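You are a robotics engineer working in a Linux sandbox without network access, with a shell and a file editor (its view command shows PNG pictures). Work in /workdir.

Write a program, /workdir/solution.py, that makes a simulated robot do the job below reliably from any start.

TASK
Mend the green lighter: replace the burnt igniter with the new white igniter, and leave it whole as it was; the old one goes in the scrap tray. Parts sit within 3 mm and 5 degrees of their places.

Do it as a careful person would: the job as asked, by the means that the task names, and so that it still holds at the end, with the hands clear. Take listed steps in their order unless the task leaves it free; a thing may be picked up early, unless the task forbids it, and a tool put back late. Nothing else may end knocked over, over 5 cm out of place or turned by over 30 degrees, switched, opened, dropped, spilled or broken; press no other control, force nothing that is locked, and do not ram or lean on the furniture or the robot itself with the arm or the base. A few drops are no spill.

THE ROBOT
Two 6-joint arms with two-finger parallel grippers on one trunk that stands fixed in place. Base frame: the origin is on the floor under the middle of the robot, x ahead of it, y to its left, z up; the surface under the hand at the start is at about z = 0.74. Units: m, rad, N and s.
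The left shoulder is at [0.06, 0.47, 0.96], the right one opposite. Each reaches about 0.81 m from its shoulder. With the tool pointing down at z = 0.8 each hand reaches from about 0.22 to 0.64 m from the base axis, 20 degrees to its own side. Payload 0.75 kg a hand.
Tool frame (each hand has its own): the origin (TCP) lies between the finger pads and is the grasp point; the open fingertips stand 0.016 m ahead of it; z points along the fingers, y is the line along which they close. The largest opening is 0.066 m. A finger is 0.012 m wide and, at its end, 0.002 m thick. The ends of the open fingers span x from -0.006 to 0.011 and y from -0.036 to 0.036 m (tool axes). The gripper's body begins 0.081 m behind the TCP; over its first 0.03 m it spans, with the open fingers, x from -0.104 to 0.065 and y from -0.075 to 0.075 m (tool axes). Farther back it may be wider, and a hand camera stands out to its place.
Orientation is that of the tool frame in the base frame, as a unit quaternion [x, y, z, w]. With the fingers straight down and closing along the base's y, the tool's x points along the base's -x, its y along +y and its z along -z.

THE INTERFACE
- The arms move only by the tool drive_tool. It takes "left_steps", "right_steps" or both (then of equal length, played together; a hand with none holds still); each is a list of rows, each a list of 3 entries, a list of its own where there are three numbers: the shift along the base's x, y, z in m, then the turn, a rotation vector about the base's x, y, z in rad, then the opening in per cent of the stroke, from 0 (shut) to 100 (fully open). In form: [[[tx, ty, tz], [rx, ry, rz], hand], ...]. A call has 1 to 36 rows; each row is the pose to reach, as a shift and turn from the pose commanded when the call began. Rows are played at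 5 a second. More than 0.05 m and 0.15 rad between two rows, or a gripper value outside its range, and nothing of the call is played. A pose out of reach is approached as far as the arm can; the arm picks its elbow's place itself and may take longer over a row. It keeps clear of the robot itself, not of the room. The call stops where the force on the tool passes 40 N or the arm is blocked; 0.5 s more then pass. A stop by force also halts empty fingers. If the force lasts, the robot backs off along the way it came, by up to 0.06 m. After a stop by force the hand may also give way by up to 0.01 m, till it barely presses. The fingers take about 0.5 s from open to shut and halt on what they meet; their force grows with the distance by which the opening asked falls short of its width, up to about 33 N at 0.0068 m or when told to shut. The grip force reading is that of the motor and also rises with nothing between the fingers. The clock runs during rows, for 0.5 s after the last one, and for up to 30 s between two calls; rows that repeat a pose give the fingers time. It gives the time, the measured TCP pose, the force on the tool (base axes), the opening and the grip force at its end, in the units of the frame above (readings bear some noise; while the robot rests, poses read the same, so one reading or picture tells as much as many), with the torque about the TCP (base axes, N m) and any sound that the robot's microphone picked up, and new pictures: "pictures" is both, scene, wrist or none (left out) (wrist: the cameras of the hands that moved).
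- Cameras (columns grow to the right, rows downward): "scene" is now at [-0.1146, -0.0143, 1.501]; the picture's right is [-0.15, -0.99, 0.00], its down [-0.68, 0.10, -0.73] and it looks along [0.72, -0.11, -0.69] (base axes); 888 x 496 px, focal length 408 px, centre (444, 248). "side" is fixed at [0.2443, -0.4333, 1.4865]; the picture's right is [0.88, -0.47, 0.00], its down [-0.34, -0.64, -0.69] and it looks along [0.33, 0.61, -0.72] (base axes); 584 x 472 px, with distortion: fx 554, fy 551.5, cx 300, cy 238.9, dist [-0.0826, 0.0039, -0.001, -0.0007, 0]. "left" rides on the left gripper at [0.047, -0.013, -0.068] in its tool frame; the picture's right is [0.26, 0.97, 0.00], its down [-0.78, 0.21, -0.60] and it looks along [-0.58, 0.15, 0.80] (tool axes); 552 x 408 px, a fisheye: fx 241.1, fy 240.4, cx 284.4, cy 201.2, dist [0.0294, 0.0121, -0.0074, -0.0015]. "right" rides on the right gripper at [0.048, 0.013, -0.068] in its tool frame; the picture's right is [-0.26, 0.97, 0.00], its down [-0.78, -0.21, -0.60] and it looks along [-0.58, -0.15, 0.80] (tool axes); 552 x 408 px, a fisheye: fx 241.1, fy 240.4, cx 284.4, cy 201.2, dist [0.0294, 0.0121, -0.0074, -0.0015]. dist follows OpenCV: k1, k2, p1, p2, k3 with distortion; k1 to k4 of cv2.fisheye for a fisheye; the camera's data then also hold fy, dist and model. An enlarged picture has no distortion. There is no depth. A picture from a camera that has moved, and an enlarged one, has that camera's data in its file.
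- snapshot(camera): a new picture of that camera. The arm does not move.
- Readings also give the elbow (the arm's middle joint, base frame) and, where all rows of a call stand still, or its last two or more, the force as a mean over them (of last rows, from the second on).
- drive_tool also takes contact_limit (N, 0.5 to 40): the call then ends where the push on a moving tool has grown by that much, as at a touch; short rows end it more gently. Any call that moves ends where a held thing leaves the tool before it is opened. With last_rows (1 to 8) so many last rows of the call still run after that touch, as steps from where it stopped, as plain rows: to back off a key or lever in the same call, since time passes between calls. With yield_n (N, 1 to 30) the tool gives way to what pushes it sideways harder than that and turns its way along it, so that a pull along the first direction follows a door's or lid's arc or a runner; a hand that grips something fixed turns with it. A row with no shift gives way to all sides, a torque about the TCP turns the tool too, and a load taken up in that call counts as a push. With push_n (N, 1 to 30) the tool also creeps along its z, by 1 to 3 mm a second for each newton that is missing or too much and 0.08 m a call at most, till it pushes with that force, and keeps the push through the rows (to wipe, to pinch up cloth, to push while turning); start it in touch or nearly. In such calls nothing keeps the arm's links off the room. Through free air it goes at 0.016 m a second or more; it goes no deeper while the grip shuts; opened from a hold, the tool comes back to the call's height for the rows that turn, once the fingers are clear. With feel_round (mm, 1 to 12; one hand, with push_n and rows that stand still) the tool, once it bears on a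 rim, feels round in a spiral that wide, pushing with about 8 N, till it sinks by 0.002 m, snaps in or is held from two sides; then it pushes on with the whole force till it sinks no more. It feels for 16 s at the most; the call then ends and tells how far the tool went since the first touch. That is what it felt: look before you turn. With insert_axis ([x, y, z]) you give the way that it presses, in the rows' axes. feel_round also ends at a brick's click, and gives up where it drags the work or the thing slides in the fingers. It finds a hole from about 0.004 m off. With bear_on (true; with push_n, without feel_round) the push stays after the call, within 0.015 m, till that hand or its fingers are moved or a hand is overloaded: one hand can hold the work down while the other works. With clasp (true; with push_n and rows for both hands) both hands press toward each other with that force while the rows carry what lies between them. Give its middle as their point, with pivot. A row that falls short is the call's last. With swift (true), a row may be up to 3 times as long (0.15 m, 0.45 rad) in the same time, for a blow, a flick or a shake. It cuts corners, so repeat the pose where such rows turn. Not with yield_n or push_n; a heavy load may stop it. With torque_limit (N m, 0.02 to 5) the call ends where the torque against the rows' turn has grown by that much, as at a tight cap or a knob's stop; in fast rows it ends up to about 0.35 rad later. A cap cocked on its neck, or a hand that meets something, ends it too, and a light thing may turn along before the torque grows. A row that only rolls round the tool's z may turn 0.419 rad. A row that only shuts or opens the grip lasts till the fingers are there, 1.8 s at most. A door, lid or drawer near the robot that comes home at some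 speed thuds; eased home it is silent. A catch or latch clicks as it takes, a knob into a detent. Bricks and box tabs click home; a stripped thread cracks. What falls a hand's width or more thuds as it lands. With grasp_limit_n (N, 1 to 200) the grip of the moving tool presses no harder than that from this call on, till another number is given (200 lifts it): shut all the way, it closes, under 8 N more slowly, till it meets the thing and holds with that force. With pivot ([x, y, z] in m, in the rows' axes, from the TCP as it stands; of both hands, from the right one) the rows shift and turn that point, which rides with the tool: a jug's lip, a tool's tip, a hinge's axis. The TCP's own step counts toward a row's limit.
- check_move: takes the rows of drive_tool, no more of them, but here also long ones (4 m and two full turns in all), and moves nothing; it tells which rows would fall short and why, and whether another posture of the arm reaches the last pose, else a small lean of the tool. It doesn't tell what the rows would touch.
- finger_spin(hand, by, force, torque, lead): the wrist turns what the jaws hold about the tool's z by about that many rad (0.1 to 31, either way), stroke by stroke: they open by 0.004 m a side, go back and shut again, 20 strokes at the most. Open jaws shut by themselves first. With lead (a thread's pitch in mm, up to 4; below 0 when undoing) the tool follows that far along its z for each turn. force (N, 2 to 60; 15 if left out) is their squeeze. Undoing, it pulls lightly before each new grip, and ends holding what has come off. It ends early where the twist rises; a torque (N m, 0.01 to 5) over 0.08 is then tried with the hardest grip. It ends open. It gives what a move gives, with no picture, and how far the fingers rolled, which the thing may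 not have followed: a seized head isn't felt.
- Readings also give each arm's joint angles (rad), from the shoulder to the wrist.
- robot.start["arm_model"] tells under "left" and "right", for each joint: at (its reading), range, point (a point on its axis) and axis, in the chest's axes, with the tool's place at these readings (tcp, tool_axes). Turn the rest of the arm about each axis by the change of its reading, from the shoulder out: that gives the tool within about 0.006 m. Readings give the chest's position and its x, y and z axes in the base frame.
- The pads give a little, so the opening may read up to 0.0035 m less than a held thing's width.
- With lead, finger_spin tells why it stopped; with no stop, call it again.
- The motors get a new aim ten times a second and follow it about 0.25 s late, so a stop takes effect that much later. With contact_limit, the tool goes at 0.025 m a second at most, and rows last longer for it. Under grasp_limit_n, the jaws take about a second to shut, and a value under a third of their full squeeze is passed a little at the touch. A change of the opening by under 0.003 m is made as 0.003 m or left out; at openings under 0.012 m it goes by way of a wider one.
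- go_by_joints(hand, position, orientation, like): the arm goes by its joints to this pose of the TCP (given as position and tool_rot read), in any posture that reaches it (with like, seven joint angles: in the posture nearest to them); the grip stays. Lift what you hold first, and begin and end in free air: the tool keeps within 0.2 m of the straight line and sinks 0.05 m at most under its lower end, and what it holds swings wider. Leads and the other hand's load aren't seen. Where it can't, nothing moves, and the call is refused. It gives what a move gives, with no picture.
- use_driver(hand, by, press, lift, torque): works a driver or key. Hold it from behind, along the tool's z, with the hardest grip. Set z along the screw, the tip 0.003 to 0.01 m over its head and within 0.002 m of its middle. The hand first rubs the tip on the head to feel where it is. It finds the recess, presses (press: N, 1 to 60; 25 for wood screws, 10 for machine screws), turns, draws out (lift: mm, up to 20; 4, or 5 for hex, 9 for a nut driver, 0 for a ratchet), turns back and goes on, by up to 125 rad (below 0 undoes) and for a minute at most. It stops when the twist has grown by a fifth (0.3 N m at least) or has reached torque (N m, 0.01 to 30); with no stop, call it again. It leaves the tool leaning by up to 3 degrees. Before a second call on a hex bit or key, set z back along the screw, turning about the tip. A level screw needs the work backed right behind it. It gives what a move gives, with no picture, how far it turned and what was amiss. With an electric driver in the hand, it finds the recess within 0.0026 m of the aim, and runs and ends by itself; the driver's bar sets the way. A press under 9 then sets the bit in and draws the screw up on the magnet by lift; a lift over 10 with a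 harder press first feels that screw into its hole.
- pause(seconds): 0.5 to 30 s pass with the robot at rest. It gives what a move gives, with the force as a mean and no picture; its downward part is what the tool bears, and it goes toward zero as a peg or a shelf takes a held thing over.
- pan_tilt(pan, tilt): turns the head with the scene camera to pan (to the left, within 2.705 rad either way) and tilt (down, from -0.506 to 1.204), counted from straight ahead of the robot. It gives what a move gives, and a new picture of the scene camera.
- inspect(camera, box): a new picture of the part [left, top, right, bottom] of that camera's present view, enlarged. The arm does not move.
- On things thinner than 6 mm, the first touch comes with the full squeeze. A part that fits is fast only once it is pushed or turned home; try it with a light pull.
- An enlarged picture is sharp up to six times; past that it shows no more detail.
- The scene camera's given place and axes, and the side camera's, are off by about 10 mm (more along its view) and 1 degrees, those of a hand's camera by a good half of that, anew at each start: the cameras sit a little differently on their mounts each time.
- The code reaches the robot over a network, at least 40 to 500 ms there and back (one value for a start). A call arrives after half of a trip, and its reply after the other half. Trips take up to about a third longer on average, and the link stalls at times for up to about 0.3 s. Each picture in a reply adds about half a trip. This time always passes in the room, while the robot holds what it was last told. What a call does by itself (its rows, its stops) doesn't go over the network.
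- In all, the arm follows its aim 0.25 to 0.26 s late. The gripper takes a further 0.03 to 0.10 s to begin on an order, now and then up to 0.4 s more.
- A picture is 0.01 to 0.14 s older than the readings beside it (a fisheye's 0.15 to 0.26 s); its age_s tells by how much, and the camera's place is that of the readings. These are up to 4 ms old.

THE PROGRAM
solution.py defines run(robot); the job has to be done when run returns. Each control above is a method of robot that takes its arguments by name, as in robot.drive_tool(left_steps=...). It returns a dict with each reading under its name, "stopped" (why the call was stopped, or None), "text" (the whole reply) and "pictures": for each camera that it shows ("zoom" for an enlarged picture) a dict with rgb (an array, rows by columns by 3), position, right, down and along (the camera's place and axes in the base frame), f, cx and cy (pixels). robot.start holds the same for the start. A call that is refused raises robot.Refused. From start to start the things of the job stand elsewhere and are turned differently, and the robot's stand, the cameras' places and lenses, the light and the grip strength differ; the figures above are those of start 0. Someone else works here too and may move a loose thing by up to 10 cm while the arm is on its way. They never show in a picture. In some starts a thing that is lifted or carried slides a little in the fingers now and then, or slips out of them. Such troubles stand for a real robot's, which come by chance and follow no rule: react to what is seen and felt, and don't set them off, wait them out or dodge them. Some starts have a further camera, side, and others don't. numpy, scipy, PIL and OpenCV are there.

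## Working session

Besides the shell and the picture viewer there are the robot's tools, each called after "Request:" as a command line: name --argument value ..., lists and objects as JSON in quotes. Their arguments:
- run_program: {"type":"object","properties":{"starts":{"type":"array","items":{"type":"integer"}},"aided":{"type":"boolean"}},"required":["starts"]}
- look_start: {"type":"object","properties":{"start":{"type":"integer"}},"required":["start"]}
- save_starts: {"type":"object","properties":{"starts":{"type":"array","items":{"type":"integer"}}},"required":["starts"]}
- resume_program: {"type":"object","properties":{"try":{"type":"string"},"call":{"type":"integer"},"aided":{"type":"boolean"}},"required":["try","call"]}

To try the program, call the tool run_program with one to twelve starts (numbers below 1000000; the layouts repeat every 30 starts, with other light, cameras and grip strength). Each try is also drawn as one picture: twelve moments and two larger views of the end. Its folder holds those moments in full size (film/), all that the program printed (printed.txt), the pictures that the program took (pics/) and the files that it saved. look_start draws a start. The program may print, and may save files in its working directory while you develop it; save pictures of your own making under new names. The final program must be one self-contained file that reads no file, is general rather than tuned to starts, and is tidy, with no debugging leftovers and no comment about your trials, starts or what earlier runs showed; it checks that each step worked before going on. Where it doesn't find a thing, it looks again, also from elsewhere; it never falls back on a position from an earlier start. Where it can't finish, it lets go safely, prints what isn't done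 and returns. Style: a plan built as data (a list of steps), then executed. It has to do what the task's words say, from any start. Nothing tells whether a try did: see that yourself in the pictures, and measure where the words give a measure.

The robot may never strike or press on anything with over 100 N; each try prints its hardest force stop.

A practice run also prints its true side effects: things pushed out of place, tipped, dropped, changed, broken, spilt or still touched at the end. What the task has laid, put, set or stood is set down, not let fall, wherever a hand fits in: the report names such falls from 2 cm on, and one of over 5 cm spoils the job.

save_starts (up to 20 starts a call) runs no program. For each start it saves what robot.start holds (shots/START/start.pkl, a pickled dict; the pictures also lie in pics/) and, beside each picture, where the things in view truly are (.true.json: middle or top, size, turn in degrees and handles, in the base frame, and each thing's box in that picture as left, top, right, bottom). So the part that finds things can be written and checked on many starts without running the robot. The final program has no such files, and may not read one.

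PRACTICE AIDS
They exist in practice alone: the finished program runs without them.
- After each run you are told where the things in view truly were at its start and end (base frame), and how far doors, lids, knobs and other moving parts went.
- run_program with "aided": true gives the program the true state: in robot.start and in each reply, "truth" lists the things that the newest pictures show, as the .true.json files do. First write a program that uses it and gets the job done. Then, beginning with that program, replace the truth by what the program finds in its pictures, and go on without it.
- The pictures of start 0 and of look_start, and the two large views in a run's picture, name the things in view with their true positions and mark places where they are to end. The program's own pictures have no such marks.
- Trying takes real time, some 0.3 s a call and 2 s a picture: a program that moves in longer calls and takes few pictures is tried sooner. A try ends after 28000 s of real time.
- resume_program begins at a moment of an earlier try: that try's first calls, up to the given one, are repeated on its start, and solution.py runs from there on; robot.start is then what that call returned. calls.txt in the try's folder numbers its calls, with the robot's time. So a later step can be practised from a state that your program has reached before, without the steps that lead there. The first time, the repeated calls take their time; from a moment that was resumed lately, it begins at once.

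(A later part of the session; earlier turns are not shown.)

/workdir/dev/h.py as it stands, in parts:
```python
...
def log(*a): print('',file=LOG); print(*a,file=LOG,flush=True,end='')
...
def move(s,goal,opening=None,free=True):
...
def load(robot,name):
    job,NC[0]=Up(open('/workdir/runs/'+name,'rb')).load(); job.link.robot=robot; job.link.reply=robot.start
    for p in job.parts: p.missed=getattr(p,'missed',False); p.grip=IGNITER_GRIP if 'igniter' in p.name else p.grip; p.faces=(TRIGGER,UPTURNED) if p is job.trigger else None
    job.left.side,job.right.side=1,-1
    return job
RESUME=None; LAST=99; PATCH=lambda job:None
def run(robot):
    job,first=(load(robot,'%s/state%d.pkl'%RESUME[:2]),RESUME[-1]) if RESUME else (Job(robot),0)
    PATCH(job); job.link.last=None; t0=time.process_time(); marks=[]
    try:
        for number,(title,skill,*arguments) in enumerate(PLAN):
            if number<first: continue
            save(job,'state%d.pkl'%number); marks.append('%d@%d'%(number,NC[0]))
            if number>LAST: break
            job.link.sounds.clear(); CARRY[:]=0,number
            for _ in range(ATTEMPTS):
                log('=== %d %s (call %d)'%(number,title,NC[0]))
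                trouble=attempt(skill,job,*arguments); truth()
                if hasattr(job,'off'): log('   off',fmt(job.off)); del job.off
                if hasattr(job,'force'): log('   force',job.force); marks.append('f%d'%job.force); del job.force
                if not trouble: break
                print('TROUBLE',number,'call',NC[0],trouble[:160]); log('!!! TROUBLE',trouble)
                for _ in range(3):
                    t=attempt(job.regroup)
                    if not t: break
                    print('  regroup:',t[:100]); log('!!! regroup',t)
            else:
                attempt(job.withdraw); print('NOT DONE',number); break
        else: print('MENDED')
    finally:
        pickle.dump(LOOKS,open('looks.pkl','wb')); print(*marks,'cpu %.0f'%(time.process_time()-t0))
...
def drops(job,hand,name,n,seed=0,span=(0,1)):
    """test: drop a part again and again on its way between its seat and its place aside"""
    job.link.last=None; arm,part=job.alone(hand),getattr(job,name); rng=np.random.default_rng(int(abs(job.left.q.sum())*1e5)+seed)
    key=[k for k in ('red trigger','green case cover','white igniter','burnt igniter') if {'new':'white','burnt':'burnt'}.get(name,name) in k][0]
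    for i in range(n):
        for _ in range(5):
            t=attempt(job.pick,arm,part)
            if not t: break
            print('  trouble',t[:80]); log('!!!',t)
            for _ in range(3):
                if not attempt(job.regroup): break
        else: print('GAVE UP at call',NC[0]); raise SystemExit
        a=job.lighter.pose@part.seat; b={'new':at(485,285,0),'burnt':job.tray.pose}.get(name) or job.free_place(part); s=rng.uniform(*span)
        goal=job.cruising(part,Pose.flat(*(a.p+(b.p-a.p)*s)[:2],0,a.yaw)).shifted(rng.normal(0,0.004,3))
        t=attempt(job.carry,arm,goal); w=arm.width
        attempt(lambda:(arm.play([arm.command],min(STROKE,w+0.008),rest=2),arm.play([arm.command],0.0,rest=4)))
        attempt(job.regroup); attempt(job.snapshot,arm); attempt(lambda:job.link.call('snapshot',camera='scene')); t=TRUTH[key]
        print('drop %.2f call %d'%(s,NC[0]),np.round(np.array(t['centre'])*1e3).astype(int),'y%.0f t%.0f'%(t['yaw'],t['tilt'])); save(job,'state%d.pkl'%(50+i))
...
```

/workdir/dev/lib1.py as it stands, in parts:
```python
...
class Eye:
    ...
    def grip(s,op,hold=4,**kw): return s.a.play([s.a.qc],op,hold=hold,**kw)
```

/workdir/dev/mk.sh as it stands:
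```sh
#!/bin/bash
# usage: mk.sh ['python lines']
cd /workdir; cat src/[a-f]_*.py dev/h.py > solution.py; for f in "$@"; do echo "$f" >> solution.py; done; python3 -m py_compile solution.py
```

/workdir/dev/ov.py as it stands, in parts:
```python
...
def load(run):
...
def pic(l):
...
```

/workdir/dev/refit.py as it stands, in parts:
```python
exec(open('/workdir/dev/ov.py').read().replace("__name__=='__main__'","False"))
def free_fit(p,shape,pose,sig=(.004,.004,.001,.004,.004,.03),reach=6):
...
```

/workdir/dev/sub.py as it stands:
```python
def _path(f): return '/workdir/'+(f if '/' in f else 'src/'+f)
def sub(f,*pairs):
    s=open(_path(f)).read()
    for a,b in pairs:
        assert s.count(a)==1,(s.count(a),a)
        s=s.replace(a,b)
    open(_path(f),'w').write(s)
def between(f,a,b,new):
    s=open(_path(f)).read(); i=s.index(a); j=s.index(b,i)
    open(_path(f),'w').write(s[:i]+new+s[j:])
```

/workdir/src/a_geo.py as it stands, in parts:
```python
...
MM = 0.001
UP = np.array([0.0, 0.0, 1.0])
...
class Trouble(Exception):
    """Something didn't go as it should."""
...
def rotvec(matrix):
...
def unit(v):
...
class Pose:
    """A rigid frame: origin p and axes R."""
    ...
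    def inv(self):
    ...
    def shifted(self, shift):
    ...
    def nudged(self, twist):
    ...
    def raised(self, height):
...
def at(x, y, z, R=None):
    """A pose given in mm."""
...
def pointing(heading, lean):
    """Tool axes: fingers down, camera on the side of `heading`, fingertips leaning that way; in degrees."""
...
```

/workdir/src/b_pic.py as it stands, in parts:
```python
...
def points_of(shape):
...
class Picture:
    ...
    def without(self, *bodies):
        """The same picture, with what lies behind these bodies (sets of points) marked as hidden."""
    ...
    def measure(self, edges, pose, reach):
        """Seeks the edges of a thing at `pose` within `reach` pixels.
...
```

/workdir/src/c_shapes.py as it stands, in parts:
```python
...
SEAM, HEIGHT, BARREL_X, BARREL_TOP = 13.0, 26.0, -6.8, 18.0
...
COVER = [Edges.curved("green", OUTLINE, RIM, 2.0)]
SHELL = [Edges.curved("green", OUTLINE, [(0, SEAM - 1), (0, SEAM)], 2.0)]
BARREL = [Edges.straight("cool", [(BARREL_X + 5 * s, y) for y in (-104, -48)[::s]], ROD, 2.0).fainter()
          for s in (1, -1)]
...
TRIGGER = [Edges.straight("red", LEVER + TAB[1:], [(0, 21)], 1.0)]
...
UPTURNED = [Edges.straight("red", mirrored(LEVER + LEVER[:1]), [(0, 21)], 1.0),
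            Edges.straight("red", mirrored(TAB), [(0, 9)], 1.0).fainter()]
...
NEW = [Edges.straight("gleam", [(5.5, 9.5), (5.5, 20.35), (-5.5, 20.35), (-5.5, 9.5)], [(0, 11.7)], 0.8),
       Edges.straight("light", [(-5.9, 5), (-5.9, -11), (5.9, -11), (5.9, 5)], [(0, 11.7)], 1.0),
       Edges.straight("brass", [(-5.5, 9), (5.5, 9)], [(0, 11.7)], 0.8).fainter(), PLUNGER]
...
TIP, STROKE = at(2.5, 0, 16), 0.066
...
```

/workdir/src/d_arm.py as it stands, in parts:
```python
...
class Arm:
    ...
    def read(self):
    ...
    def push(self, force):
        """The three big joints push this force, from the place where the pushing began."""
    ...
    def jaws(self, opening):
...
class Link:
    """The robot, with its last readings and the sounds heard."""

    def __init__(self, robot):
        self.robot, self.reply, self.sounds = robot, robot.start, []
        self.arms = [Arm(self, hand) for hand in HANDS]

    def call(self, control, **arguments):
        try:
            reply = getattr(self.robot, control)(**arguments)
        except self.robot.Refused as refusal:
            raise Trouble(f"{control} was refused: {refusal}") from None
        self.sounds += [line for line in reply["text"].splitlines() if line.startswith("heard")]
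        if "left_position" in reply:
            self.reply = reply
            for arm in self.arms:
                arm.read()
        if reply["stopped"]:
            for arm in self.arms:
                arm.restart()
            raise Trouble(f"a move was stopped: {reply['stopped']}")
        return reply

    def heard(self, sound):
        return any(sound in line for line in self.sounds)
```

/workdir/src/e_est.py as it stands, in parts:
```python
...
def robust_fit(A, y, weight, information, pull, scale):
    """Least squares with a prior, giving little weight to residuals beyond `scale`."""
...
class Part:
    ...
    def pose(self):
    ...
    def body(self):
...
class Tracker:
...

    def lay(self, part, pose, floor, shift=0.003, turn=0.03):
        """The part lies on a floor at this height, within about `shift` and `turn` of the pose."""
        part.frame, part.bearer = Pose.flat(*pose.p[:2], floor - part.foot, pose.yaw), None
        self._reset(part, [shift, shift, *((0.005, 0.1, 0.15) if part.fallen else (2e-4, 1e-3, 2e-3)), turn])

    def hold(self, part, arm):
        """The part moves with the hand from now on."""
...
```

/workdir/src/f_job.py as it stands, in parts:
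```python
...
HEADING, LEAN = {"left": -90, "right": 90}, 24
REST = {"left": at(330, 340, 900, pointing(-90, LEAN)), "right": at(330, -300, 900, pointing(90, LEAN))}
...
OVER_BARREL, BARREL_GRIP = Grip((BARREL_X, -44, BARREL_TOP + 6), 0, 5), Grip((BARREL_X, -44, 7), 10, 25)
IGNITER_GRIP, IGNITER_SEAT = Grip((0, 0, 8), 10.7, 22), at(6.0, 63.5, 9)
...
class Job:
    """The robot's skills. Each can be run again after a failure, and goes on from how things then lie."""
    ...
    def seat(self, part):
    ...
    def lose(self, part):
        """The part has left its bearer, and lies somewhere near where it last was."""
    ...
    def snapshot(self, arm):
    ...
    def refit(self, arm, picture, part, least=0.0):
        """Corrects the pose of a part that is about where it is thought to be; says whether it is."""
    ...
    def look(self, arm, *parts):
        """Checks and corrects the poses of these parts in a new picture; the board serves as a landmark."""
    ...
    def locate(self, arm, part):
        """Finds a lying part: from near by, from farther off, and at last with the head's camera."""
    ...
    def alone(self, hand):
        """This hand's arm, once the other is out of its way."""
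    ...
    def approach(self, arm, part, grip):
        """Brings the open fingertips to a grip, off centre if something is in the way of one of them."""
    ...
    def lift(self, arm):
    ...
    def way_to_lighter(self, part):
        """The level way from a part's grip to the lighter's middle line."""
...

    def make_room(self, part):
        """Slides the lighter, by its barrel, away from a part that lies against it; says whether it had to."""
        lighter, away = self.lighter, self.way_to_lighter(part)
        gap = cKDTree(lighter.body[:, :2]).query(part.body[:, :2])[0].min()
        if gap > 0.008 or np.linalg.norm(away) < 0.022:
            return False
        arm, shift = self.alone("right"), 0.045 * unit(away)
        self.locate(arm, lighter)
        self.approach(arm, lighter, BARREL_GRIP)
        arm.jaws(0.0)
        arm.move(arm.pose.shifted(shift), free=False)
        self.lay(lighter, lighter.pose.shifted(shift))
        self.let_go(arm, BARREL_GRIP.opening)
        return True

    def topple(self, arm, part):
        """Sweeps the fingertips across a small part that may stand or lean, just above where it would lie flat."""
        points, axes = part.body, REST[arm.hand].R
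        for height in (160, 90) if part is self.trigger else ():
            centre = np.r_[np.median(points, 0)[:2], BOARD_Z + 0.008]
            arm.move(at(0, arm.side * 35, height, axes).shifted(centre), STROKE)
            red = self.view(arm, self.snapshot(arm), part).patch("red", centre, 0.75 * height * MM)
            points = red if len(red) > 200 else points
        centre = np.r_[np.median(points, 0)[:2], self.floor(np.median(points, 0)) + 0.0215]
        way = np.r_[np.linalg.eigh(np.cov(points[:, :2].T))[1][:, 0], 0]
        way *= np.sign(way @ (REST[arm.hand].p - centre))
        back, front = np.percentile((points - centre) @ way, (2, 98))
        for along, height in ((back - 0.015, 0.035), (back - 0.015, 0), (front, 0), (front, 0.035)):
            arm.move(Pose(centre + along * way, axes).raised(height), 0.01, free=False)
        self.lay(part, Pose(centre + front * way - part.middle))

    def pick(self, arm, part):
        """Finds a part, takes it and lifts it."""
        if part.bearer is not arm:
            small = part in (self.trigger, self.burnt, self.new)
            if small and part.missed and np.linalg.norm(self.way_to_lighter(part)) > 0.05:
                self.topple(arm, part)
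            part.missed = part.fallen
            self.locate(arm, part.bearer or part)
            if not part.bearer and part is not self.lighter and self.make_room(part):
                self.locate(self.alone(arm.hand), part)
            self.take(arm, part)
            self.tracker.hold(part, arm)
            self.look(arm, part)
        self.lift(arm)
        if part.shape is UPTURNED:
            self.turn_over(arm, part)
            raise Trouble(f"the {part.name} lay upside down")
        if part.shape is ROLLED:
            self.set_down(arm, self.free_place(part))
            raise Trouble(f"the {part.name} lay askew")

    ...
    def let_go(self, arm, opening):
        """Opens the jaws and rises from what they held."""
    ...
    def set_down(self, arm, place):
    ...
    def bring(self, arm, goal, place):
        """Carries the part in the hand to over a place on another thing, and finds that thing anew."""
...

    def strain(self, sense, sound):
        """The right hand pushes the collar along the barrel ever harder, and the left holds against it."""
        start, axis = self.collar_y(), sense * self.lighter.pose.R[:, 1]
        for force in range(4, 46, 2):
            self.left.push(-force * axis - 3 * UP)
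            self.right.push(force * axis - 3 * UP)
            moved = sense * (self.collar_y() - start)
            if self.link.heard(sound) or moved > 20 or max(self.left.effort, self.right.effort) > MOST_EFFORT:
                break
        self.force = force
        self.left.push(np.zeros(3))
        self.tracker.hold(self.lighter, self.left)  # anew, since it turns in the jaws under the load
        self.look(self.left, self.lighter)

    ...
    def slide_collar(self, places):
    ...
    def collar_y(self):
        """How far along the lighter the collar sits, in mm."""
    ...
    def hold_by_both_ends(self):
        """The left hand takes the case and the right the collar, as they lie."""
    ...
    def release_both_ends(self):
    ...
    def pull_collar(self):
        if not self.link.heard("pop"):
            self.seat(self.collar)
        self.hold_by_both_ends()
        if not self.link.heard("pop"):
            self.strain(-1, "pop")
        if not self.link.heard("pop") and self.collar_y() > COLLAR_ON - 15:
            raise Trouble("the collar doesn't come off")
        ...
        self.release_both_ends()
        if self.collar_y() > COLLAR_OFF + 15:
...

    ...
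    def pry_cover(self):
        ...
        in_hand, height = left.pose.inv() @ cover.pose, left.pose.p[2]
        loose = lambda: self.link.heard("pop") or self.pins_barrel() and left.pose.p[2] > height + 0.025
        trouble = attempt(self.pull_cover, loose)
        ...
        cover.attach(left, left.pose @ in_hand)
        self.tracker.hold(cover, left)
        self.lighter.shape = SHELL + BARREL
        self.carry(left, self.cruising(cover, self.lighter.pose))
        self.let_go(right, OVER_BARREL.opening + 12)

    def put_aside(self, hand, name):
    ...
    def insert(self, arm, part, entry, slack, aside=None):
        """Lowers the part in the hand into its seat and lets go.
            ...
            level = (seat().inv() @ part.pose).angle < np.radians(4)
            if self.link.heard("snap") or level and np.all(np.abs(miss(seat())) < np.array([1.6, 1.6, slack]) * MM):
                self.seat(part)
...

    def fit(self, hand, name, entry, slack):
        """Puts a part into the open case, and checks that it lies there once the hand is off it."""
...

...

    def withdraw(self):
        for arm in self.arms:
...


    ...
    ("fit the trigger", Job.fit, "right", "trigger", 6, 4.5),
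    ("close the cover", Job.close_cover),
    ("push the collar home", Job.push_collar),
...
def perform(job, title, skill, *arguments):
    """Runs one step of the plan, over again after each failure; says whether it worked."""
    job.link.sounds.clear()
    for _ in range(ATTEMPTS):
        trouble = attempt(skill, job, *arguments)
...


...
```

```bash
cd /workdir; python3 - <<'E'
import glob,re,collections
C=collections.defaultdict(list)
for f in sorted(glob.glob('runs/*/log.txt')):
    step=None; ev=[]; steps=set()
    for l in open(f):
        m=re.match(r'=== (\d+)',l)
        if m: step=int(m.group(1)); steps.add(step)
        for s in re.findall(r'heard: ([a-z, ]+?)(?: stop| e\[|$)',l): ev.append('%s:%s'%(step,s))
    C[' '.join(ev)].append(f.split('/')[1])
for k,v in sorted(C.items(),key=lambda kv:-len(kv[1])): print(len(v),k,v[-4:])
E
grep -h -i "heard\|sound" runs/113_start160/calls.txt | head; head -c 600 runs/113_start160/calls.txt
```

```text
75 2:pop 3:pop 9:snap 10:snap ['113_start139', '113_start159', '113_start162', '113_start163']
39  ['107_start135', '108_start134', '109_start136', '110_start138']
37 2:pop 3:pop ['112_start152', '112_start156', '112_start157', '112_start158']
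9 2:pop ['078_start66', '079_start62', '080_start47', '081_start70']
7 10:snap ['071_start44', '072_start31', '073_start34', '074_start15']
4 2:pop 3:pop 9:snap 10:pop 10:snap 10:snap ['065_start30', '082_start71', '084_start97', '113_start161']
3 2:pop 3:pop 9:snap ['043_start0', '043_start1', '065_start32']
1 None:pop ['052_start3']
1 3:pop ['056_start7']
1 9:snap 10:pop 10:snap 10:snap ['063_start16']
1 2:pop 3:pop 5:thud ['097_start120']
1 2:pop 3:pop 9:snap 9:pop 10:snap ['113_start160']
1 3.8 s drive_tool
2 7.7 s drive_tool
3 8.8 s pan_tilt
4 17.5 s drive_tool
5 17.6 s snapshot
6 19.4 s drive_tool
7 19.4 s snapshot
8 23.2 s drive_tool
9 25.0 s drive_tool
10 25.1 s snapshot
11 27.1 s drive_tool
12 27.2 s snapshot
13 29.2 s drive_tool
14 29.3 s snapshot
15 31.1 s drive_tool
16 31.2 s snapshot
17 32.5 s drive_tool
18 32.6 s snapshot
19 33.7 s drive_tool
20 34.7 s drive_tool
21 35.8 s drive_tool
22 35.9 s snapshot
23 37.8 s drive_tool
24 37.9 s snapshot
25 39.0 s drive_tool
26 40.0 s drive_tool
27 41.0 s drive_tool
28 42.7 s drive_tool
29 44.3 s drive_tool
30 45.9 s drive_tool
31
```

```bash
cd /workdir; cat > /tmp/ig.py <<'E'
import sys,re; sys.argv=['x']
exec(open('/workdir/dev/ov.py').read())
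def fit(p,shape,pose,sig,reach):
    info=np.diag(1/np.array(sig)**2); ch=np.zeros(6)
    for r in [r for r in (11,8,6,4,3) if r<=reach]+[2,2]:
        m=[p.measure(e,pose,r) for e in shape]; X,sl,off,f=map(np.concatenate,zip(*m))
        A=np.c_[sl,np.cross(X-pose.p,sl)]; x,_=robust_fit(A,off,f*1.0,info,-info@ch,r); pose=pose.nudged(x); ch+=x
    plain=np.repeat([not e.faint for e in shape],[len(k[0]) for k in m])
    return pose,np.sum(plain&f&(np.abs(A@x-off)<1))/max(1,plain.sum())
from multiprocessing import Pool
def one(f):
    run=f.split('/')[-2]; T=open(f).read()
    if '=== 9' not in T or '=== 8' not in T: return
    try: L=load(run)
    except Exception as e: return
    a,b=T.split('=== 9',1); out=run
    for txt,pat,pick in ((a,r'fit\[(\d+)\] #\d+ R lighter r\d+ ok',-1),(b,r'fit\[(\d+)\] #\d+ L lighter r\d+ ok',0)):
        l=L[int(re.findall(pat,txt)[pick])]
        if 'file' not in l: return
        p=pic(l); P=Pose(*l['pose']); seat=P@IGNITER_SEAT
        p=p.without(P(points_of(TRIGGER)))
        q,s=fit(p,NEW,seat,[.003,.003,2e-4,1e-3,1e-3,.05],6); o=seat.inv()@q
        q2,s2=fit(p,NEW,seat,[.003,.003,1e-3,.15,.02,.05],6); o2=seat.inv()@q2
        out+=' | y%5.1f x%5.1f q%.2f ; y%5.1f z%5.1f tilt%5.1f q%.2f'%(o.p[1]*1e3,o.p[0]*1e3,s,o2.p[1]*1e3,o2.p[2]*1e3,np.degrees(rotvec(o2.R)[0]),s2)
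    t=l['truth']['white igniter']
    return out+' | T%.1f'%t['tilt']
for r in Pool(4).map(one,sorted(glob.glob('/workdir/runs/*/log.txt'))):
    if r: print(r)
E
time python3 /tmp/ig.py
```

```text
043_start0 | y  0.5 x -0.3 q0.99 ; y  0.5 z  0.5 tilt  0.3 q0.99 | y  0.4 x -0.1 q0.92 ; y  0.2 z  0.0 tilt -0.7 q0.92 | T0.0
043_start1 | y  0.3 x -0.2 q0.98 ; y  0.4 z -0.2 tilt  0.5 q0.98 | y  0.0 x  0.0 q0.00 ; y  0.0 z  0.0 tilt  0.0 q0.00 | T0.0
044_start0 | y  0.3 x  0.2 q0.99 ; y  0.3 z  0.3 tilt  0.8 q0.99 | y  0.1 x  0.4 q0.50 ; y  0.1 z -0.1 tilt  2.7 q0.86 | T0.0
044_start1 | y  0.4 x -0.0 q0.98 ; y  0.6 z -0.2 tilt  0.7 q0.98 | y -0.2 x  0.3 q0.60 ; y -0.1 z -0.0 tilt  0.5 q0.60 | T0.0
045_start2 | y -0.2 x  0.0 q0.99 ; y  0.1 z  0.5 tilt  1.8 q0.98 | y -0.1 x  0.1 q0.82 ; y -0.2 z -0.0 tilt -0.1 q0.82 | T0.0
045_start4 | y  0.1 x  0.3 q0.99 ; y  0.3 z -0.6 tilt  0.4 q0.99 | y  0.5 x  0.3 q0.83 ; y  0.3 z -0.0 tilt -0.6 q0.82 | T0.0
054_start3 | y  0.5 x  0.2 q0.98 ; y  0.5 z  0.1 tilt -0.0 q0.98 | y  0.3 x  0.3 q1.00 ; y  0.1 z -0.1 tilt -0.9 q1.00 | T0.0
054_start5 | y  0.3 x -0.3 q0.99 ; y  0.5 z  0.4 tilt  1.4 q0.99 | y  0.0 x -0.2 q0.33 ; y  0.0 z  0.0 tilt -0.2 q0.33 | T0.0
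054_start6 | y  0.2 x -0.4 q0.99 ; y  0.2 z  0.6 tilt  1.0 q1.00 | y  0.0 x -0.2 q1.00 ; y  0.0 z -0.0 tilt -0.2 q1.00 | T0.0
054_start8 | y  0.4 x  0.1 q0.96 ; y  0.6 z -0.1 tilt  1.0 q0.96 | y -0.1 x  0.0 q0.90 ; y -0.1 z -0.0 tilt  0.1 q0.90 | T0.0
059_start10 | y  0.3 x -0.4 q0.99 ; y  0.2 z  0.2 tilt -0.7 q0.99 | y  0.3 x -0.4 q0.95 ; y  0.2 z  0.3 tilt -0.4 q0.95 | T0.0
059_start11 | y  0.0 x  0.0 q0.99 ; y -0.0 z  0.3 tilt  0.1 q0.99 | y  0.1 x  0.3 q0.97 ; y -0.3 z  0.4 tilt -3.2 q0.98 | T0.0
059_start12 | y -0.1 x -0.4 q1.00 ; y  0.0 z  0.4 tilt  1.2 q1.00 | y -0.4 x -0.3 q0.85 ; y -0.5 z  0.5 tilt -1.0 q0.85 | T0.0
059_start13 | y  0.8 x  0.2 q0.96 ; y  0.8 z  0.0 tilt  0.5 q0.96 | y  0.3 x  0.2 q0.99 ; y -0.1 z -0.1 tilt -1.9 q0.99 | T0.0
059_start14 | y -0.1 x -0.2 q1.00 ; y -0.2 z  0.1 tilt -0.9 q1.00 | y -0.2 x  0.0 q0.98 ; y -0.5 z -0.0 tilt -2.1 q0.99 | T0.0
059_start15 | y  0.6 x -0.2 q0.99 ; y  0.7 z  0.2 tilt  0.6 q0.99 | y -0.1 x -0.2 q0.97 ; y -0.2 z  0.5 tilt -1.2 q0.98 | T0.0
060_start16 | y  0.5 x -0.2 q1.00 ; y  0.4 z  0.4 tilt  0.3 q1.00 | y  0.2 x -0.1 q0.97 ; y  0.2 z  0.4 tilt -1.2 q0.97 | T0.0
060_start17 | y  0.4 x -0.3 q0.98 ; y  0.5 z  0.0 tilt  0.6 q0.98 | y  0.3 x -0.5 q0.94 ; y  0.2 z  0.3 tilt -0.8 q0.94 | T0.0
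065_start18 | y -0.1 x  0.2 q0.98 ; y  0.5 z  0.5 tilt  3.3 q0.98 | y  0.1 x  0.3 q0.95 ; y -0.3 z  0.1 tilt -2.5 q0.97 | T0.0
065_start19 | y  0.3 x  0.2 q1.00 ; y  0.2 z  0.0 tilt -0.5 q1.00 | y  0.0 x  0.3 q1.00 ; y -0.0 z  0.3 tilt -0.5 q1.00 | T0.0
065_start30 | y -0.0 x -0.4 q1.00 ; y  0.1 z  0.1 tilt  1.1 q1.00 | y  0.1 x -0.3 q0.95 ; y -0.3 z -0.2 tilt -1.8 q0.95 | T0.0
065_start31 | y -0.3 x -0.4 q1.00 ; y -0.2 z  0.4 tilt  1.0 q1.00 | y -0.6 x -0.4 q0.87 ; y -0.8 z  0.7 tilt -3.3 q0.99 | T0.0
065_start32 | y  0.4 x -0.2 q0.99 ; y  0.4 z  0.2 tilt  0.5 q0.99 | y  0.1 x -0.2 q0.94 ; y -0.0 z  0.5 tilt -1.5 q0.95 | T0.0
065_start33 | y  0.4 x -0.5 q0.99 ; y  0.5 z  0.5 tilt  1.1 q0.99 | y  0.2 x -0.4 q0.90 ; y  0.1 z  0.3 tilt -0.8 q0.90 | T0.0
068_start34 | y  0.0 x  0.2 q0.98 ; y  0.1 z  0.3 tilt  0.6 q0.98 | y  0.1 x  0.3 q0.98 ; y -0.3 z -0.1 tilt -2.1 q0.95 | T0.0
068_start35 | y  0.2 x  0.0 q0.98 ; y  0.4 z  0.3 tilt  1.7 q0.98 | y  0.4 x  0.1 q0.98 ; y  0.0 z -0.2 tilt -1.9 q0.98 | T0.0
068_start36 | y  1.1 x -0.2 q0.71 ; y  2.8 z  1.2 tilt  7.9 q0.97 | y  0.5 x -0.2 q0.96 ; y  1.3 z -0.1 tilt  3.5 q0.95 | T7.0
068_start37 | y -0.3 x -0.4 q1.00 ; y -0.2 z  0.3 tilt  0.6 q1.00 | y -0.5 x -0.3 q0.99 ; y -0.6 z -0.0 tilt -0.6 q0.99 | T0.0
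068_start39 | y -0.2 x -0.2 q0.99 ; y -0.1 z  0.1 tilt  1.0 q0.99 | y -0.3 x  0.1 q0.95 ; y -0.6 z  0.0 tilt -1.8 q0.95 | T0.0
070_start38 | y  0.3 x -0.3 q1.00 ; y  0.2 z  0.0 tilt -0.1 q1.00 | y  0.1 x -0.5 q0.96 ; y -0.0 z  0.4 tilt -1.3 q0.98 | T0.0
070_start40 | y -0.2 x  0.2 q0.99 ; y  0.1 z -0.3 tilt  1.5 q0.98 | y -0.2 x  0.3 q0.98 ; y -0.7 z  0.2 tilt -2.9 q0.99 | T0.0
070_start41 | y  0.1 x -0.2 q0.99 ; y -0.0 z  0.3 tilt -0.5 q0.99 | y  0.0 x -0.1 q0.95 ; y  0.0 z -0.0 tilt  0.0 q0.95 | T0.0
070_start42 | y  0.1 x -0.3 q1.00 ; y  0.1 z  0.1 tilt -0.1 q1.00 | y -0.2 x -0.4 q0.94 ; y -0.2 z  0.5 tilt -1.1 q0.95 | T0.0
070_start43 | y  0.4 x  0.2 q0.98 ; y  0.6 z  0.1 tilt  0.9 q0.98 | y  0.2 x  0.1 q0.97 ; y  0.3 z  0.4 tilt  0.1 q0.97 | T0.0
070_start44 | y  0.1 x  0.0 q0.99 ; y  0.4 z  0.2 tilt  1.3 q0.99 | y -0.1 x  0.2 q0.99 ; y -0.6 z  0.1 tilt -2.8 q0.99 | T0.0
075_start45 | y  0.6 x -0.2 q0.98 ; y  0.6 z  0.4 tilt  1.0 q0.98 | y  0.2 x -0.1 q0.96 ; y  0.1 z  0.2 tilt -0.5 q0.96 | T0.0
075_start46 | y -0.5 x -0.1 q1.00 ; y -0.6 z  0.4 tilt -0.2 q1.00 | y  0.0 x -0.3 q0.95 ; y -0.1 z  0.5 tilt -1.3 q0.95 | T0.0
075_start48 | y  0.1 x  0.2 q0.99 ; y  0.2 z  0.0 tilt  1.0 q0.99 | y -0.2 x  0.2 q0.99 ; y -0.4 z -0.1 tilt -1.0 q0.99 | T0.0
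075_start49 | y  0.3 x -0.2 q1.00 ; y  0.3 z  0.0 tilt -0.5 q1.00 | y  0.6 x -0.4 q0.93 ; y  0.6 z  0.3 tilt -0.4 q0.94 | T0.0
075_start60 | y  0.4 x -0.3 q0.98 ; y  0.4 z  0.4 tilt  0.6 q0.99 | y -0.0 x -0.3 q0.95 ; y -0.2 z  0.5 tilt -1.4 q0.95 | T0.0
076_start47 | y -0.1 x  0.1 q0.99 ; y -0.0 z -0.2 tilt  0.6 q0.99 | y -0.4 x  0.2 q0.99 ; y -0.6 z  0.3 tilt -1.2 q0.99 | T0.0
076_start48 | y  0.4 x  0.1 q0.98 ; y  0.5 z  0.1 tilt  0.9 q0.98 | y  0.1 x  0.2 q0.98 ; y  0.1 z -0.1 tilt -0.2 q0.98 | T0.0
076_start61 | y  0.2 x -0.1 q0.99 ; y  0.2 z -0.1 tilt -0.2 q0.99 | y  0.1 x -0.1 q0.97 ; y -0.3 z -0.2 tilt -1.9 q0.98 | T0.0
076_start62 | y  0.4 x -0.5 q0.99 ; y  0.4 z  0.2 tilt  0.4 q0.99 | y  0.2 x -0.5 q0.94 ; y  0.2 z  0.2 tilt -0.3 q0.94 | T0.0
076_start63 | y  0.4 x -0.6 q0.99 ; y  0.3 z  0.2 tilt  0.2 q0.99 | y  0.2 x -0.5 q0.98 ; y -0.1 z  0.0 tilt -1.4 q0.98 | T0.0
076_start64 | y  0.0 x  0.2 q0.99 ; y -0.0 z  0.2 tilt -0.0 q0.99 | y -0.2 x  0.1 q0.99 ; y -0.3 z  0.4 tilt -1.5 q0.99 | T0.0
077_start65 | y  0.1 x  0.2 q0.99 ; y  0.2 z -0.1 tilt  0.5 q0.99 | y -0.3 x  0.1 q0.99 ; y  0.2 z  0.4 tilt  2.5 q0.88 | T0.0
077_start66 | y  0.1 x -0.2 q0.99 ; y  0.0 z  0.4 tilt  0.0 q0.99 | y  0.1 x -0.2 q0.97 ; y -0.2 z  0.1 tilt -1.2 q0.97 | T0.0
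077_start67 | y -0.2 x -0.1 q0.99 ; y -0.2 z  0.2 tilt  0.2 q0.99 | y  0.3 x -0.1 q0.95 ; y  0.1 z  0.4 tilt -1.3 q0.94 | T0.0
077_start68 | y  0.5 x  0.1 q0.99 ; y  0.4 z  0.1 tilt -0.0 q0.99 | y  0.1 x  0.0 q0.97 ; y  0.2 z -0.1 tilt  0.3 q0.97 | T0.0
077_start69 | y -0.2 x -0.5 q0.99 ; y -0.0 z  0.4 tilt  1.6 q0.99 | y -0.6 x -0.2 q0.93 ; y -0.7 z  0.5 tilt -2.1 q0.98 | T0.0
077_start70 | y -0.4 x  0.2 q0.99 ; y -0.2 z  0.2 tilt  1.4 q0.99 | y -0.4 x  0.2 q0.95 ; y -0.8 z  0.1 tilt -2.1 q0.95 | T0.0
082_start71 | y  0.4 x -0.3 q0.99 ; y  0.4 z  0.4 tilt  0.4 q0.99 | y  0.0 x -0.2 q0.98 ; y -0.3 z  0.0 tilt -2.0 q0.99 | T0.0
082_start72 | y  0.3 x -0.1 q0.99 ; y  0.3 z  0.2 tilt  0.5 q0.99 | y  0.2 x -0.0 q0.94 ; y  0.1 z  0.4 tilt -1.8 q0.95 | T0.0
082_start73 | y  0.3 x  0.1 q0.99 ; y  0.7 z -0.5 tilt  1.2 q0.99 | y -0.5 x  0.2 q0.99 ; y -0.5 z -0.1 tilt -0.3 q0.99 | T0.0
082_start74 | y  0.7 x -0.6 q0.99 ; y  0.6 z  0.4 tilt  0.2 q0.99 | y  0.2 x -0.4 q0.98 ; y -0.2 z  0.1 tilt -2.0 q0.95 | T0.0
082_start75 | y  0.2 x -0.1 q0.99 ; y  0.3 z -0.1 tilt  0.2 q0.99 | y -0.3 x -0.0 q0.99 ; y -0.4 z  0.6 tilt -2.3 q0.99 | T0.0
082_start76 | y -0.1 x  0.0 q1.00 ; y -0.1 z  0.2 tilt  0.1 q1.00 | y -0.2 x  0.1 q0.99 ; y -0.7 z  0.2 tilt -3.2 q0.99 | T0.0
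083_start77 | y  0.0 x  0.1 q0.98 ; y  0.1 z -0.3 tilt  0.2 q0.98 | y  0.3 x  0.1 q0.98 ; y  0.0 z  0.1 tilt -1.6 q0.98 | T0.0
083_start78 | y  0.6 x  0.1 q0.98 ; y  0.7 z -0.1 tilt  0.4 q0.98 | y  0.1 x  0.2 q0.97 ; y -0.0 z  0.6 tilt -1.4 q0.97 | T0.0
083_start79 | y  0.2 x  0.2 q0.98 ; y  0.3 z -0.2 tilt  0.4 q0.98 | y  0.1 x  0.3 q0.99 ; y -0.1 z  0.2 tilt -1.5 q0.99 | T0.0
083_start90 | y  0.4 x  0.1 q0.98 ; y  0.5 z -0.3 tilt  0.4 q0.98 | y  0.2 x  0.2 q0.99 ; y  0.1 z  0.4 tilt -0.7 q0.99 | T0.0
083_start91 | y  0.3 x -0.3 q1.00 ; y  0.2 z  0.4 tilt  0.2 q1.00 | y  0.1 x -0.3 q0.94 ; y -0.1 z  0.1 tilt -0.9 q0.94 | T0.0
083_start92 | y  0.6 x -0.4 q0.99 ; y  0.5 z  0.4 tilt  0.5 q0.99 | y  0.5 x -0.2 q0.95 ; y  0.1 z -0.2 tilt -1.8 q0.95 | T0.0
084_start93 | y  0.4 x  0.1 q0.98 ; y  0.7 z -0.4 tilt  1.2 q0.98 | y  0.1 x  0.1 q0.97 ; y -0.1 z  0.0 tilt -1.3 q0.97 | T0.0
084_start94 | y  0.1 x -0.3 q0.94 ; y  0.7 z  0.5 tilt  3.4 q0.99 | y  0.1 x -0.4 q0.85 ; y -0.0 z  0.5 tilt -1.4 q0.86 | T0.0
084_start95 | y -0.1 x  0.2 q0.99 ; y  0.0 z -0.0 tilt  0.7 q0.98 | y  0.0 x  0.2 q0.99 ; y -0.3 z  0.4 tilt -2.7 q0.97 | T0.0
084_start97 | y -0.2 x -0.1 q0.99 ; y -0.0 z  0.2 tilt  1.1 q0.99 | y  0.2 x  0.0 q0.98 ; y -0.2 z  0.0 tilt -2.1 q0.98 | T0.0
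084_start98 | y  0.6 x  0.1 q0.98 ; y  0.6 z -0.1 tilt -0.2 q0.98 | y  0.3 x -0.0 q0.95 ; y  0.2 z  0.4 tilt -0.9 q0.95 | T0.0
096_start100 | y  0.5 x -0.2 q0.99 ; y  0.5 z  0.0 tilt -0.1 q0.99 | y  0.3 x -0.2 q0.94 ; y  0.3 z  0.2 tilt -0.1 q0.94 | T0.0
096_start101 | y -0.0 x  0.1 q0.99 ; y  0.3 z  0.2 tilt  1.7 q0.99 | y -0.1 x  0.3 q0.99 ; y -0.2 z  0.4 tilt -1.2 q0.99 | T0.0
096_start102 | y -0.5 x -0.3 q1.00 ; y -0.5 z  0.1 tilt -0.1 q1.00 | y -0.5 x -0.3 q0.99 ; y -0.7 z  0.5 tilt -1.5 q0.99 | T0.0
096_start103 | y  0.2 x  0.0 q0.98 ; y  0.4 z  0.4 tilt  1.5 q0.98 | y  0.5 x  0.1 q0.94 ; y  0.1 z -0.1 tilt -1.5 q0.95 | T0.0
096_start104 | y  0.3 x -0.0 q0.98 ; y  0.2 z  0.1 tilt  0.1 q0.98 | y  0.1 x  0.2 q0.99 ; y -0.2 z  0.1 tilt -1.2 q0.99 | T0.0
096_start99 | y  0.5 x  0.1 q0.99 ; y  0.5 z  0.5 tilt  1.3 q0.99 | y  0.1 x  0.1 q0.95 ; y -0.0 z  0.7 tilt -2.0 q0.94 | T0.0
104_start127 | y -0.1 x  0.0 q1.00 ; y -0.1 z  0.1 tilt  0.1 q1.00 | y -0.1 x  0.2 q0.95 ; y -0.4 z -0.2 tilt -1.6 q0.95 | T0.0
104_start128 | y -0.1 x  0.3 q0.95 ; y  0.3 z  0.3 tilt  2.4 q0.98 | y -0.2 x  0.2 q0.95 ; y -0.6 z  0.3 tilt -3.2 q0.95 | T0.0
104_start131 | y  0.1 x  0.1 q0.99 ; y  0.4 z  0.1 tilt  1.5 q0.99 | y  0.1 x  0.2 q0.98 ; y -0.2 z  0.2 tilt -2.3 q0.98 | T0.0
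104_start132 | y  0.6 x -0.2 q0.99 ; y  0.5 z  0.1 tilt -0.7 q0.99 | y  0.3 x -0.2 q0.98 ; y  0.2 z -0.1 tilt -0.6 q0.98 | T0.0
113_start139 | y  0.7 x  0.3 q0.99 ; y  0.6 z  0.4 tilt  0.3 q0.99 | y  0.3 x  0.3 q0.95 ; y  0.1 z -0.2 tilt -0.9 q0.95 | T0.0
113_start159 | y  0.5 x -0.3 q0.99 ; y  0.5 z -0.1 tilt -0.0 q0.99 | y  0.3 x -0.3 q0.94 ; y  0.2 z  0.2 tilt -0.9 q0.95 | T0.0
113_start160 | y  2.3 x -0.4 q0.68 ; y  4.6 z  1.2 tilt 10.5 q0.98 | y  2.4 x -0.4 q0.93 ; y  2.7 z  0.0 tilt  2.0 q0.93 | T7.0
113_start161 | y -0.0 x -0.4 q1.00 ; y -0.1 z  0.0 tilt -0.2 q1.00 | y -0.1 x -0.5 q0.97 ; y -0.3 z  0.5 tilt -1.4 q0.98 | T0.0
113_start162 | y  0.2 x  0.1 q0.99 ; y  0.3 z -0.1 tilt  0.5 q0.98 | y  0.4 x  0.1 q0.97 ; y  0.0 z  0.0 tilt -2.0 q0.97 | T0.0
113_start163 | y  1.8 x -0.2 q0.83 ; y  3.6 z  1.2 tilt  8.6 q0.96 | y  1.3 x -0.2 q0.94 ; y  1.4 z -0.0 tilt  0.3 q0.94 | T7.0
real	0m8.588s
user	0m7.052s
sys	0m1.211s
```

```bash
cd /workdir; python3 - <<'E'
s=open('/tmp/ig.py').read()
s=s.replace("for txt,pat,pick in ((a,r'fit\\[(\\d+)\\] #\\d+ R lighter r\\d+ ok',-1),(b,r'fit\\[(\\d+)\\] #\\d+ L lighter r\\d+ ok',0)):","for txt,pat,pick in ((a,r'fit\\[(\\d+)\\] #\\d+ R lighter r\\d+ ok',-1),):")
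i=s.index("        p=p.without"); j=s.index("    t=l['truth']")
s=s[:i]+'''        res=[]
        for pp in (p.without(P(points_of(TRIGGER))),p):
          for sig in ([.003,.003,2e-4,.15,2e-3,.03],[.003,.003,.005,.1,.15,.03]):
            q,s=fit(pp,NEW,seat,sig,4); o=seat.inv()@q
            if s<0.7: q,s=fit(pp,NEW,seat,sig,11); o=seat.inv()@q
            res+=[np.linalg.norm(o.p)*1e3,o.p[1]*1e3,np.degrees(o.angle),s]
    return run,l['truth']['white igniter']['tilt'],np.array(res)
R=[r for r in Pool(4).map(one,sorted(glob.glob('/workdir/runs/*/log.txt'))) if r]
np.set_printoptions(precision=2)
N=np.array([r[2] for r in R if r[1]<1]); print(len(N)); print('min',N.min(0)); print('max',N.max(0))
for r in R:
    if r[1]>1: print(r[0][:3],r[2])
'''
open('/tmp/ig2.py','w').write(s)
E
python3 /tmp/ig2.py
```

```text
82
min [ 0.03 -0.45  0.06  0.95  0.15 -1.09  0.27  0.96  0.03 -0.45  0.08  0.76  0.14 -1.46  0.35  0.78]
max [1.04 0.98 4.49 1.   3.25 0.94 4.02 1.   1.05 0.98 4.51 0.84 4.4  0.85 5.77 0.86]
068 [ 3.55  3.52 10.65  0.97  3.64  1.47  3.53  0.99  3.56  3.54 10.73  0.81  3.61  1.5   3.65  0.82]
113 [4.08 4.05 7.47 0.84 5.82 2.3  2.41 1.   3.85 3.81 6.3  0.72 5.85 2.27 2.39 0.85]
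113 [ 4.27  4.25 10.98  0.96  4.23  2.01  4.24  0.99  4.19  4.16 10.56  0.82  5.51  1.79 12.93  0.66]
```

```bash
cd /workdir; python3 - <<'E'
exec(open('/workdir/dev/sub.py').read())
sub('d_arm.py',
 ('''    """The robot, with its last readings and the sounds heard."""
''','''    """The robot, with its last readings and the number of catches `undone`: each pops open and snaps shut."""
'''),
 ("self.robot, self.reply, self.sounds = robot, robot.start, []","self.robot, self.reply, self.undone = robot, robot.start, 0"),
 ('''        self.sounds += [line for line in reply["text"].splitlines() if line.startswith("heard")]
''','''        sounds = " ".join(line for line in reply["text"].splitlines() if line.startswith("heard"))
        self.undone += sounds.count("pop") - sounds.count("snap")
'''),
 ('''
    def heard(self, sound):
        return any(sound in line for line in self.sounds)
''',''))
sub('e_est.py',
 ('''    def lay(self, part, pose, floor, shift=0.003, turn=0.03):
        """The part lies on a floor at this height, within about `shift` and `turn` of the pose."""
''','''    def lay(self, part, pose, floor, shift=0.003, turn=0.03, pitch=1e-3):
        """The part lies on a floor at this height, within about `shift`, `turn` and `pitch` of the pose."""
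'''),
 ("else (2e-4, 1e-3, 2e-3)), turn])","else (2e-4, pitch, 2e-3)), turn])"))
sub('f_job.py',
 ('''            self.tracker.hold(part, arm)
            self.look(arm, part)
        self.lift(arm)
        if part.shape is UPTURNED:''','''            self.tracker.hold(part, arm)
            if part is self.cover:
                self.lighter.shape = SHELL + BARREL
            self.look(arm, part)
        self.lift(arm)
        if part.shape is UPTURNED:'''),
 ("def strain(self, sense, sound):","def strain(self, sense):"),
 ('''        for force in range(4, 46, 2):
            self.left.push(-force''','''        for force in range(4, 46, 2):
            undone = self.link.undone
            self.left.push(-force'''),
 ('''            moved = sense * (self.collar_y() - start)
            if self.link.heard(sound) or moved > 20 or''','''            clicked, moved = sense * (undone - self.link.undone) > 0, sense * (self.collar_y() - start)
            if clicked or moved > 20 or'''),
 ('''        if not self.link.heard("pop"):
            self.seat(self.collar)
        self.hold_by_both_ends()
        if not self.link.heard("pop"):
            self.strain(-1, "pop")
        if not self.link.heard("pop") and self''','''        if not self.link.undone:
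            self.seat(self.collar)
        self.hold_by_both_ends()
        if not self.link.undone:
            self.strain(-1)
        if not self.link.undone and self'''),
 ('loose = lambda: self.link.heard("pop") or','loose = lambda: self.link.undone > 1 or'),
 ('''        self.tracker.hold(cover, left)
        self.lighter.shape = SHELL + BARREL
''','''        self.tracker.hold(cover, left)
        self.lighter.shape, self.link.undone = SHELL + BARREL, 2
'''),
 ('if self.link.heard("snap") or level and','if self.link.undone < 2 or level and'),
 ('''    job.link.sounds.clear()
''',''),
 ('''    ("close the cover", Job.close_cover),''','''    ("see that the new igniter still lies flat", Job.settle_igniter),
    ("close the cover", Job.close_cover),'''))
between('f_job.py','    def fit(self, hand, name, entry, slack):','    def withdraw(self):','''    def in_seat(self, arm, part, **doubt):
        """Whether a new picture shows that a part lies in its seat."""
        picture = self.snapshot(arm)
        self.tracker.lay(part, part.pose, part.pose.p[2] + part.foot, **doubt)
        seen = self.refit(arm, picture, self.lighter) and self.refit(arm, picture, part)
        off = (self.lighter.pose @ part.seat).inv() @ part.pose
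        self.off = off
        self.seat(part)
        return seen and np.linalg.norm(off.p) < 2.5 * MM and abs(off.yaw) < np.radians(4)

    def fit(self, hand, name, entry, slack):
        """Puts a part into the open case, and checks that it lies there once the hand is off it."""
        arm, part = self.alone(hand), getattr(self, name)
        self.pick(arm, part)
        self.bring(arm, self.lighter, part.seat)
        self.insert(arm, part, entry, slack)
        if not self.in_seat(arm, part):
            self.lose(part)
            raise Trouble(f"the {part.name} doesn't lie in its seat")

    def settle_igniter(self):
        """The trigger can push the igniter's tail up onto the rim of its seat; it is then drawn forward again."""
        arm, igniter = self.alone("right"), self.new
        self.locate(arm, self.lighter)
        for _ in range(3):
            arm.move(self.lighter.pose @ at(2, 31, 52, REST[arm.hand].R), STROKE)
            if self.in_seat(arm, igniter, pitch=0.15):
                return
            self.drag(arm, igniter, igniter.grip, -0.004 * self.lighter.pose.R[:, 1])
        raise Trouble(f"the {igniter.name} doesn't lie flat")

    def close_cover(self):
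        cover = self.cover
        if self.link.undone > 1 and cover.bearer is self.lighter:  # it didn't stay shut: something is in its way
            self.put_aside("left", "cover")
            self.settle_igniter()
        arm = self.alone("left")
        if self.link.undone > 1:
            if not cover.fallen:
                self.locate(arm, self.lighter)
            self.pick(arm, cover)
            self.insert(arm, cover, 9, 2.6, at(62, 25, 0))
        self.seat(cover)
        self.lighter.shape = COVER + BARREL
        if self.link.undone > 1:
            self.press_cover(arm)

    def press_cover(self, arm):
        """Presses on the cover with the fingertips, ever harder, till it snaps shut."""
        top = lambda: self.lighter.pose @ at(-2, 60, HEIGHT, pointing(HEADING[arm.hand], 0))
        undone = self.link.undone
        arm.move(top().raised(0.025), 0.016)
        self.look(arm, self.lighter)
        for height in (0.008, 0.003):
            arm.move(top().raised(height))
        arm.move(top(), free=False)
        for force in range(4, 26, 2):
            arm.push(-force * UP)
            if self.link.undone < undone:
                break
        self.force = force
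        self.let_go(arm, 16)
        if self.link.undone >= undone:
            raise Trouble("the cover doesn't stay shut")

    def push_collar(self):
        if self.link.undone > 0:
            self.hold_by_both_ends()
            undone = self.link.undone
            self.slide_collar([y for y in (-80, -55, -48, -42, -37, -33) if y > self.collar_y()])
            if self.link.undone >= undone:
                self.strain(1)
            self.release_both_ends()
        if self.link.undone > 0:
            raise Trouble("the collar doesn't snap on")
        self.seat(self.collar)
        self.lighter.shape = COVER

    def return_lighter(self):
        arm = self.alone("left")
        self.pick(arm, self.lighter)
        self.set_down(arm, self.home)
        if self.link.undone > 0:  # the jaws' squeeze can open the cover's catch
            self.press_cover(arm)
        self.look(arm, self.lighter)
        off = self.home.inv() @ self.lighter.pose
        if np.linalg.norm(off.p) > 0.01 or off.angle > np.radians(5):
            raise Trouble("the lighter isn't back in its place")

''')
between('f_job.py','    def make_room(self, part):','    def topple(self, arm, part):','''    def drag(self, arm, part, grip, shift):
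        """Slides a part along on what it lies on, and lets go of it again."""
        self.approach(arm, part, grip)
        arm.jaws(0.0)
        arm.move(arm.pose.shifted(shift), free=False)
        if not part.bearer:
            self.lay(part, part.pose.shifted(shift))
        self.let_go(arm, grip.opening)

    def make_room(self, part):
        """Slides the lighter, by its barrel, away from a part that lies against it; says whether it had to."""
        lighter, away = self.lighter, self.way_to_lighter(part)
        gap = cKDTree(lighter.body[:, :2]).query(part.body[:, :2])[0].min()
        if gap > 0.008 or np.linalg.norm(away) < 0.022:
            return False
        arm = self.alone("right")
        self.locate(arm, lighter)
        self.drag(arm, lighter, BARREL_GRIP, 0.045 * unit(away))
        return True

''')
sub('dev/h.py',
 ("job.link.sounds.clear(); CARRY","CARRY"),
 ("    job.left.side,job.right.side=1,-1\n","    job.left.side,job.right.side=1,-1\n    if not hasattr(job.link,'undone'): job.link.undone=(job.collar.bearer is not job.lighter)+(job.cover.bearer is not job.lighter)\n"))
E
grep -n "heard\|sounds" src/*.py; awk 'length>120' src/*.py; bash dev/mk.sh "RESUME=[('113_start160',9,9),('113_start163',9,9)]" "LAST=10"; grep -o "9@[0-9]*" runs/113_start160/printed.txt runs/113_start163/printed.txt
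```

```text
src/d_arm.py:162:        sounds = " ".join(line for line in reply["text"].splitlines() if line.startswith("heard"))
src/d_arm.py:163:        self.undone += sounds.count("pop") - sounds.count("snap")
runs/113_start160/printed.txt:9@278
runs/113_start163/printed.txt:9@280
```

Request:
resume_program --try "113_start160" --call 278 --aided true

```text
start 160: the program ran to its end; ended at 368 s after 67 calls; force stops 0; side effects: gl shell was pushed out of place; picture: runs/114_start160/film.png
truly, at the start (base frame, m): white igniter middle [0.485, 0.284, 0.757], turned -90.0 degrees; red trigger middle [0.575, 0.171, 0.764], turned -90.0 degrees; green case cover middle [0.572, 0.202, 0.771], turned -90.0 degrees; nose collar middle [0.565, 0.116, 0.764], turned 88.0 degrees; scrap tray top [0.485, -0.135, 0.755], turned -90.0 degrees; scrap tray middle [0.485, -0.135, 0.762], turned -90.0 degrees; gas lighter board middle [0.555, 0.12, 0.745], turned -90.0 degrees; green lighter middle [0.572, 0.146, 0.76], turned -90.0 degrees
truly, at the end (base frame, m): white igniter middle [0.369, 0.019, 0.755], turned -92.0 degrees; red trigger middle [0.364, -0.018, 0.753], turned -92.0 degrees; green case cover middle [0.363, 0.012, 0.76], turned -92.0 degrees; nose collar middle [0.347, -0.163, 0.752], turned -3.0 degrees; burnt igniter middle [0.484, -0.134, 0.761], turned -90.0 degrees; scrap tray top [0.485, -0.135, 0.755], turned -90.0 degrees; green lighter middle [0.361, -0.044, 0.749], turned -92.0 degrees; scrap tray middle [0.485, -0.135, 0.762], turned -90.0 degrees; gas lighter board middle [0.555, 0.12, 0.745], turned -90.0 degrees
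resumed ('113_start160', 9, 9)
9@278 10@301 f4 11@345 cpu 2
```

Request:
resume_program --try "113_start163" --call 280 --aided true

```text
start 163: the program ran to its end; ended at 401 s after 61 calls; force stops 0; side effects: gl shell was pushed out of place; picture: runs/115_start163/film.png
truly, at the start (base frame, m): white igniter middle [0.485, 0.284, 0.757], turned -90.0 degrees; red trigger middle [0.575, 0.171, 0.764], turned -90.0 degrees; green case cover middle [0.572, 0.202, 0.771], turned -90.0 degrees; nose collar middle [0.565, 0.116, 0.764], turned 88.0 degrees; scrap tray top [0.485, -0.135, 0.755], turned -90.0 degrees; scrap tray middle [0.485, -0.135, 0.762], turned -90.0 degrees; gas lighter board middle [0.555, 0.12, 0.745], turned -90.0 degrees; green lighter middle [0.572, 0.146, 0.76], turned -90.0 degrees
truly, at the end (base frame, m): white igniter middle [0.376, 0.011, 0.755], turned -95.0 degrees; red trigger middle [0.369, -0.027, 0.753], turned -95.0 degrees; green case cover middle [0.369, 0.004, 0.76], turned -95.0 degrees; nose collar middle [0.347, -0.168, 0.752], turned -7.0 degrees; burnt igniter middle [0.484, -0.132, 0.761], turned -92.0 degrees; scrap tray top [0.485, -0.135, 0.755], turned -90.0 degrees; green lighter middle [0.364, -0.052, 0.749], turned -95.0 degrees; scrap tray middle [0.485, -0.135, 0.762], turned -90.0 degrees; gas lighter board middle [0.555, 0.12, 0.745], turned -90.0 degrees
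resumed ('113_start163', 9, 9)
9@280 10@299 f4 11@341 cpu 2
```

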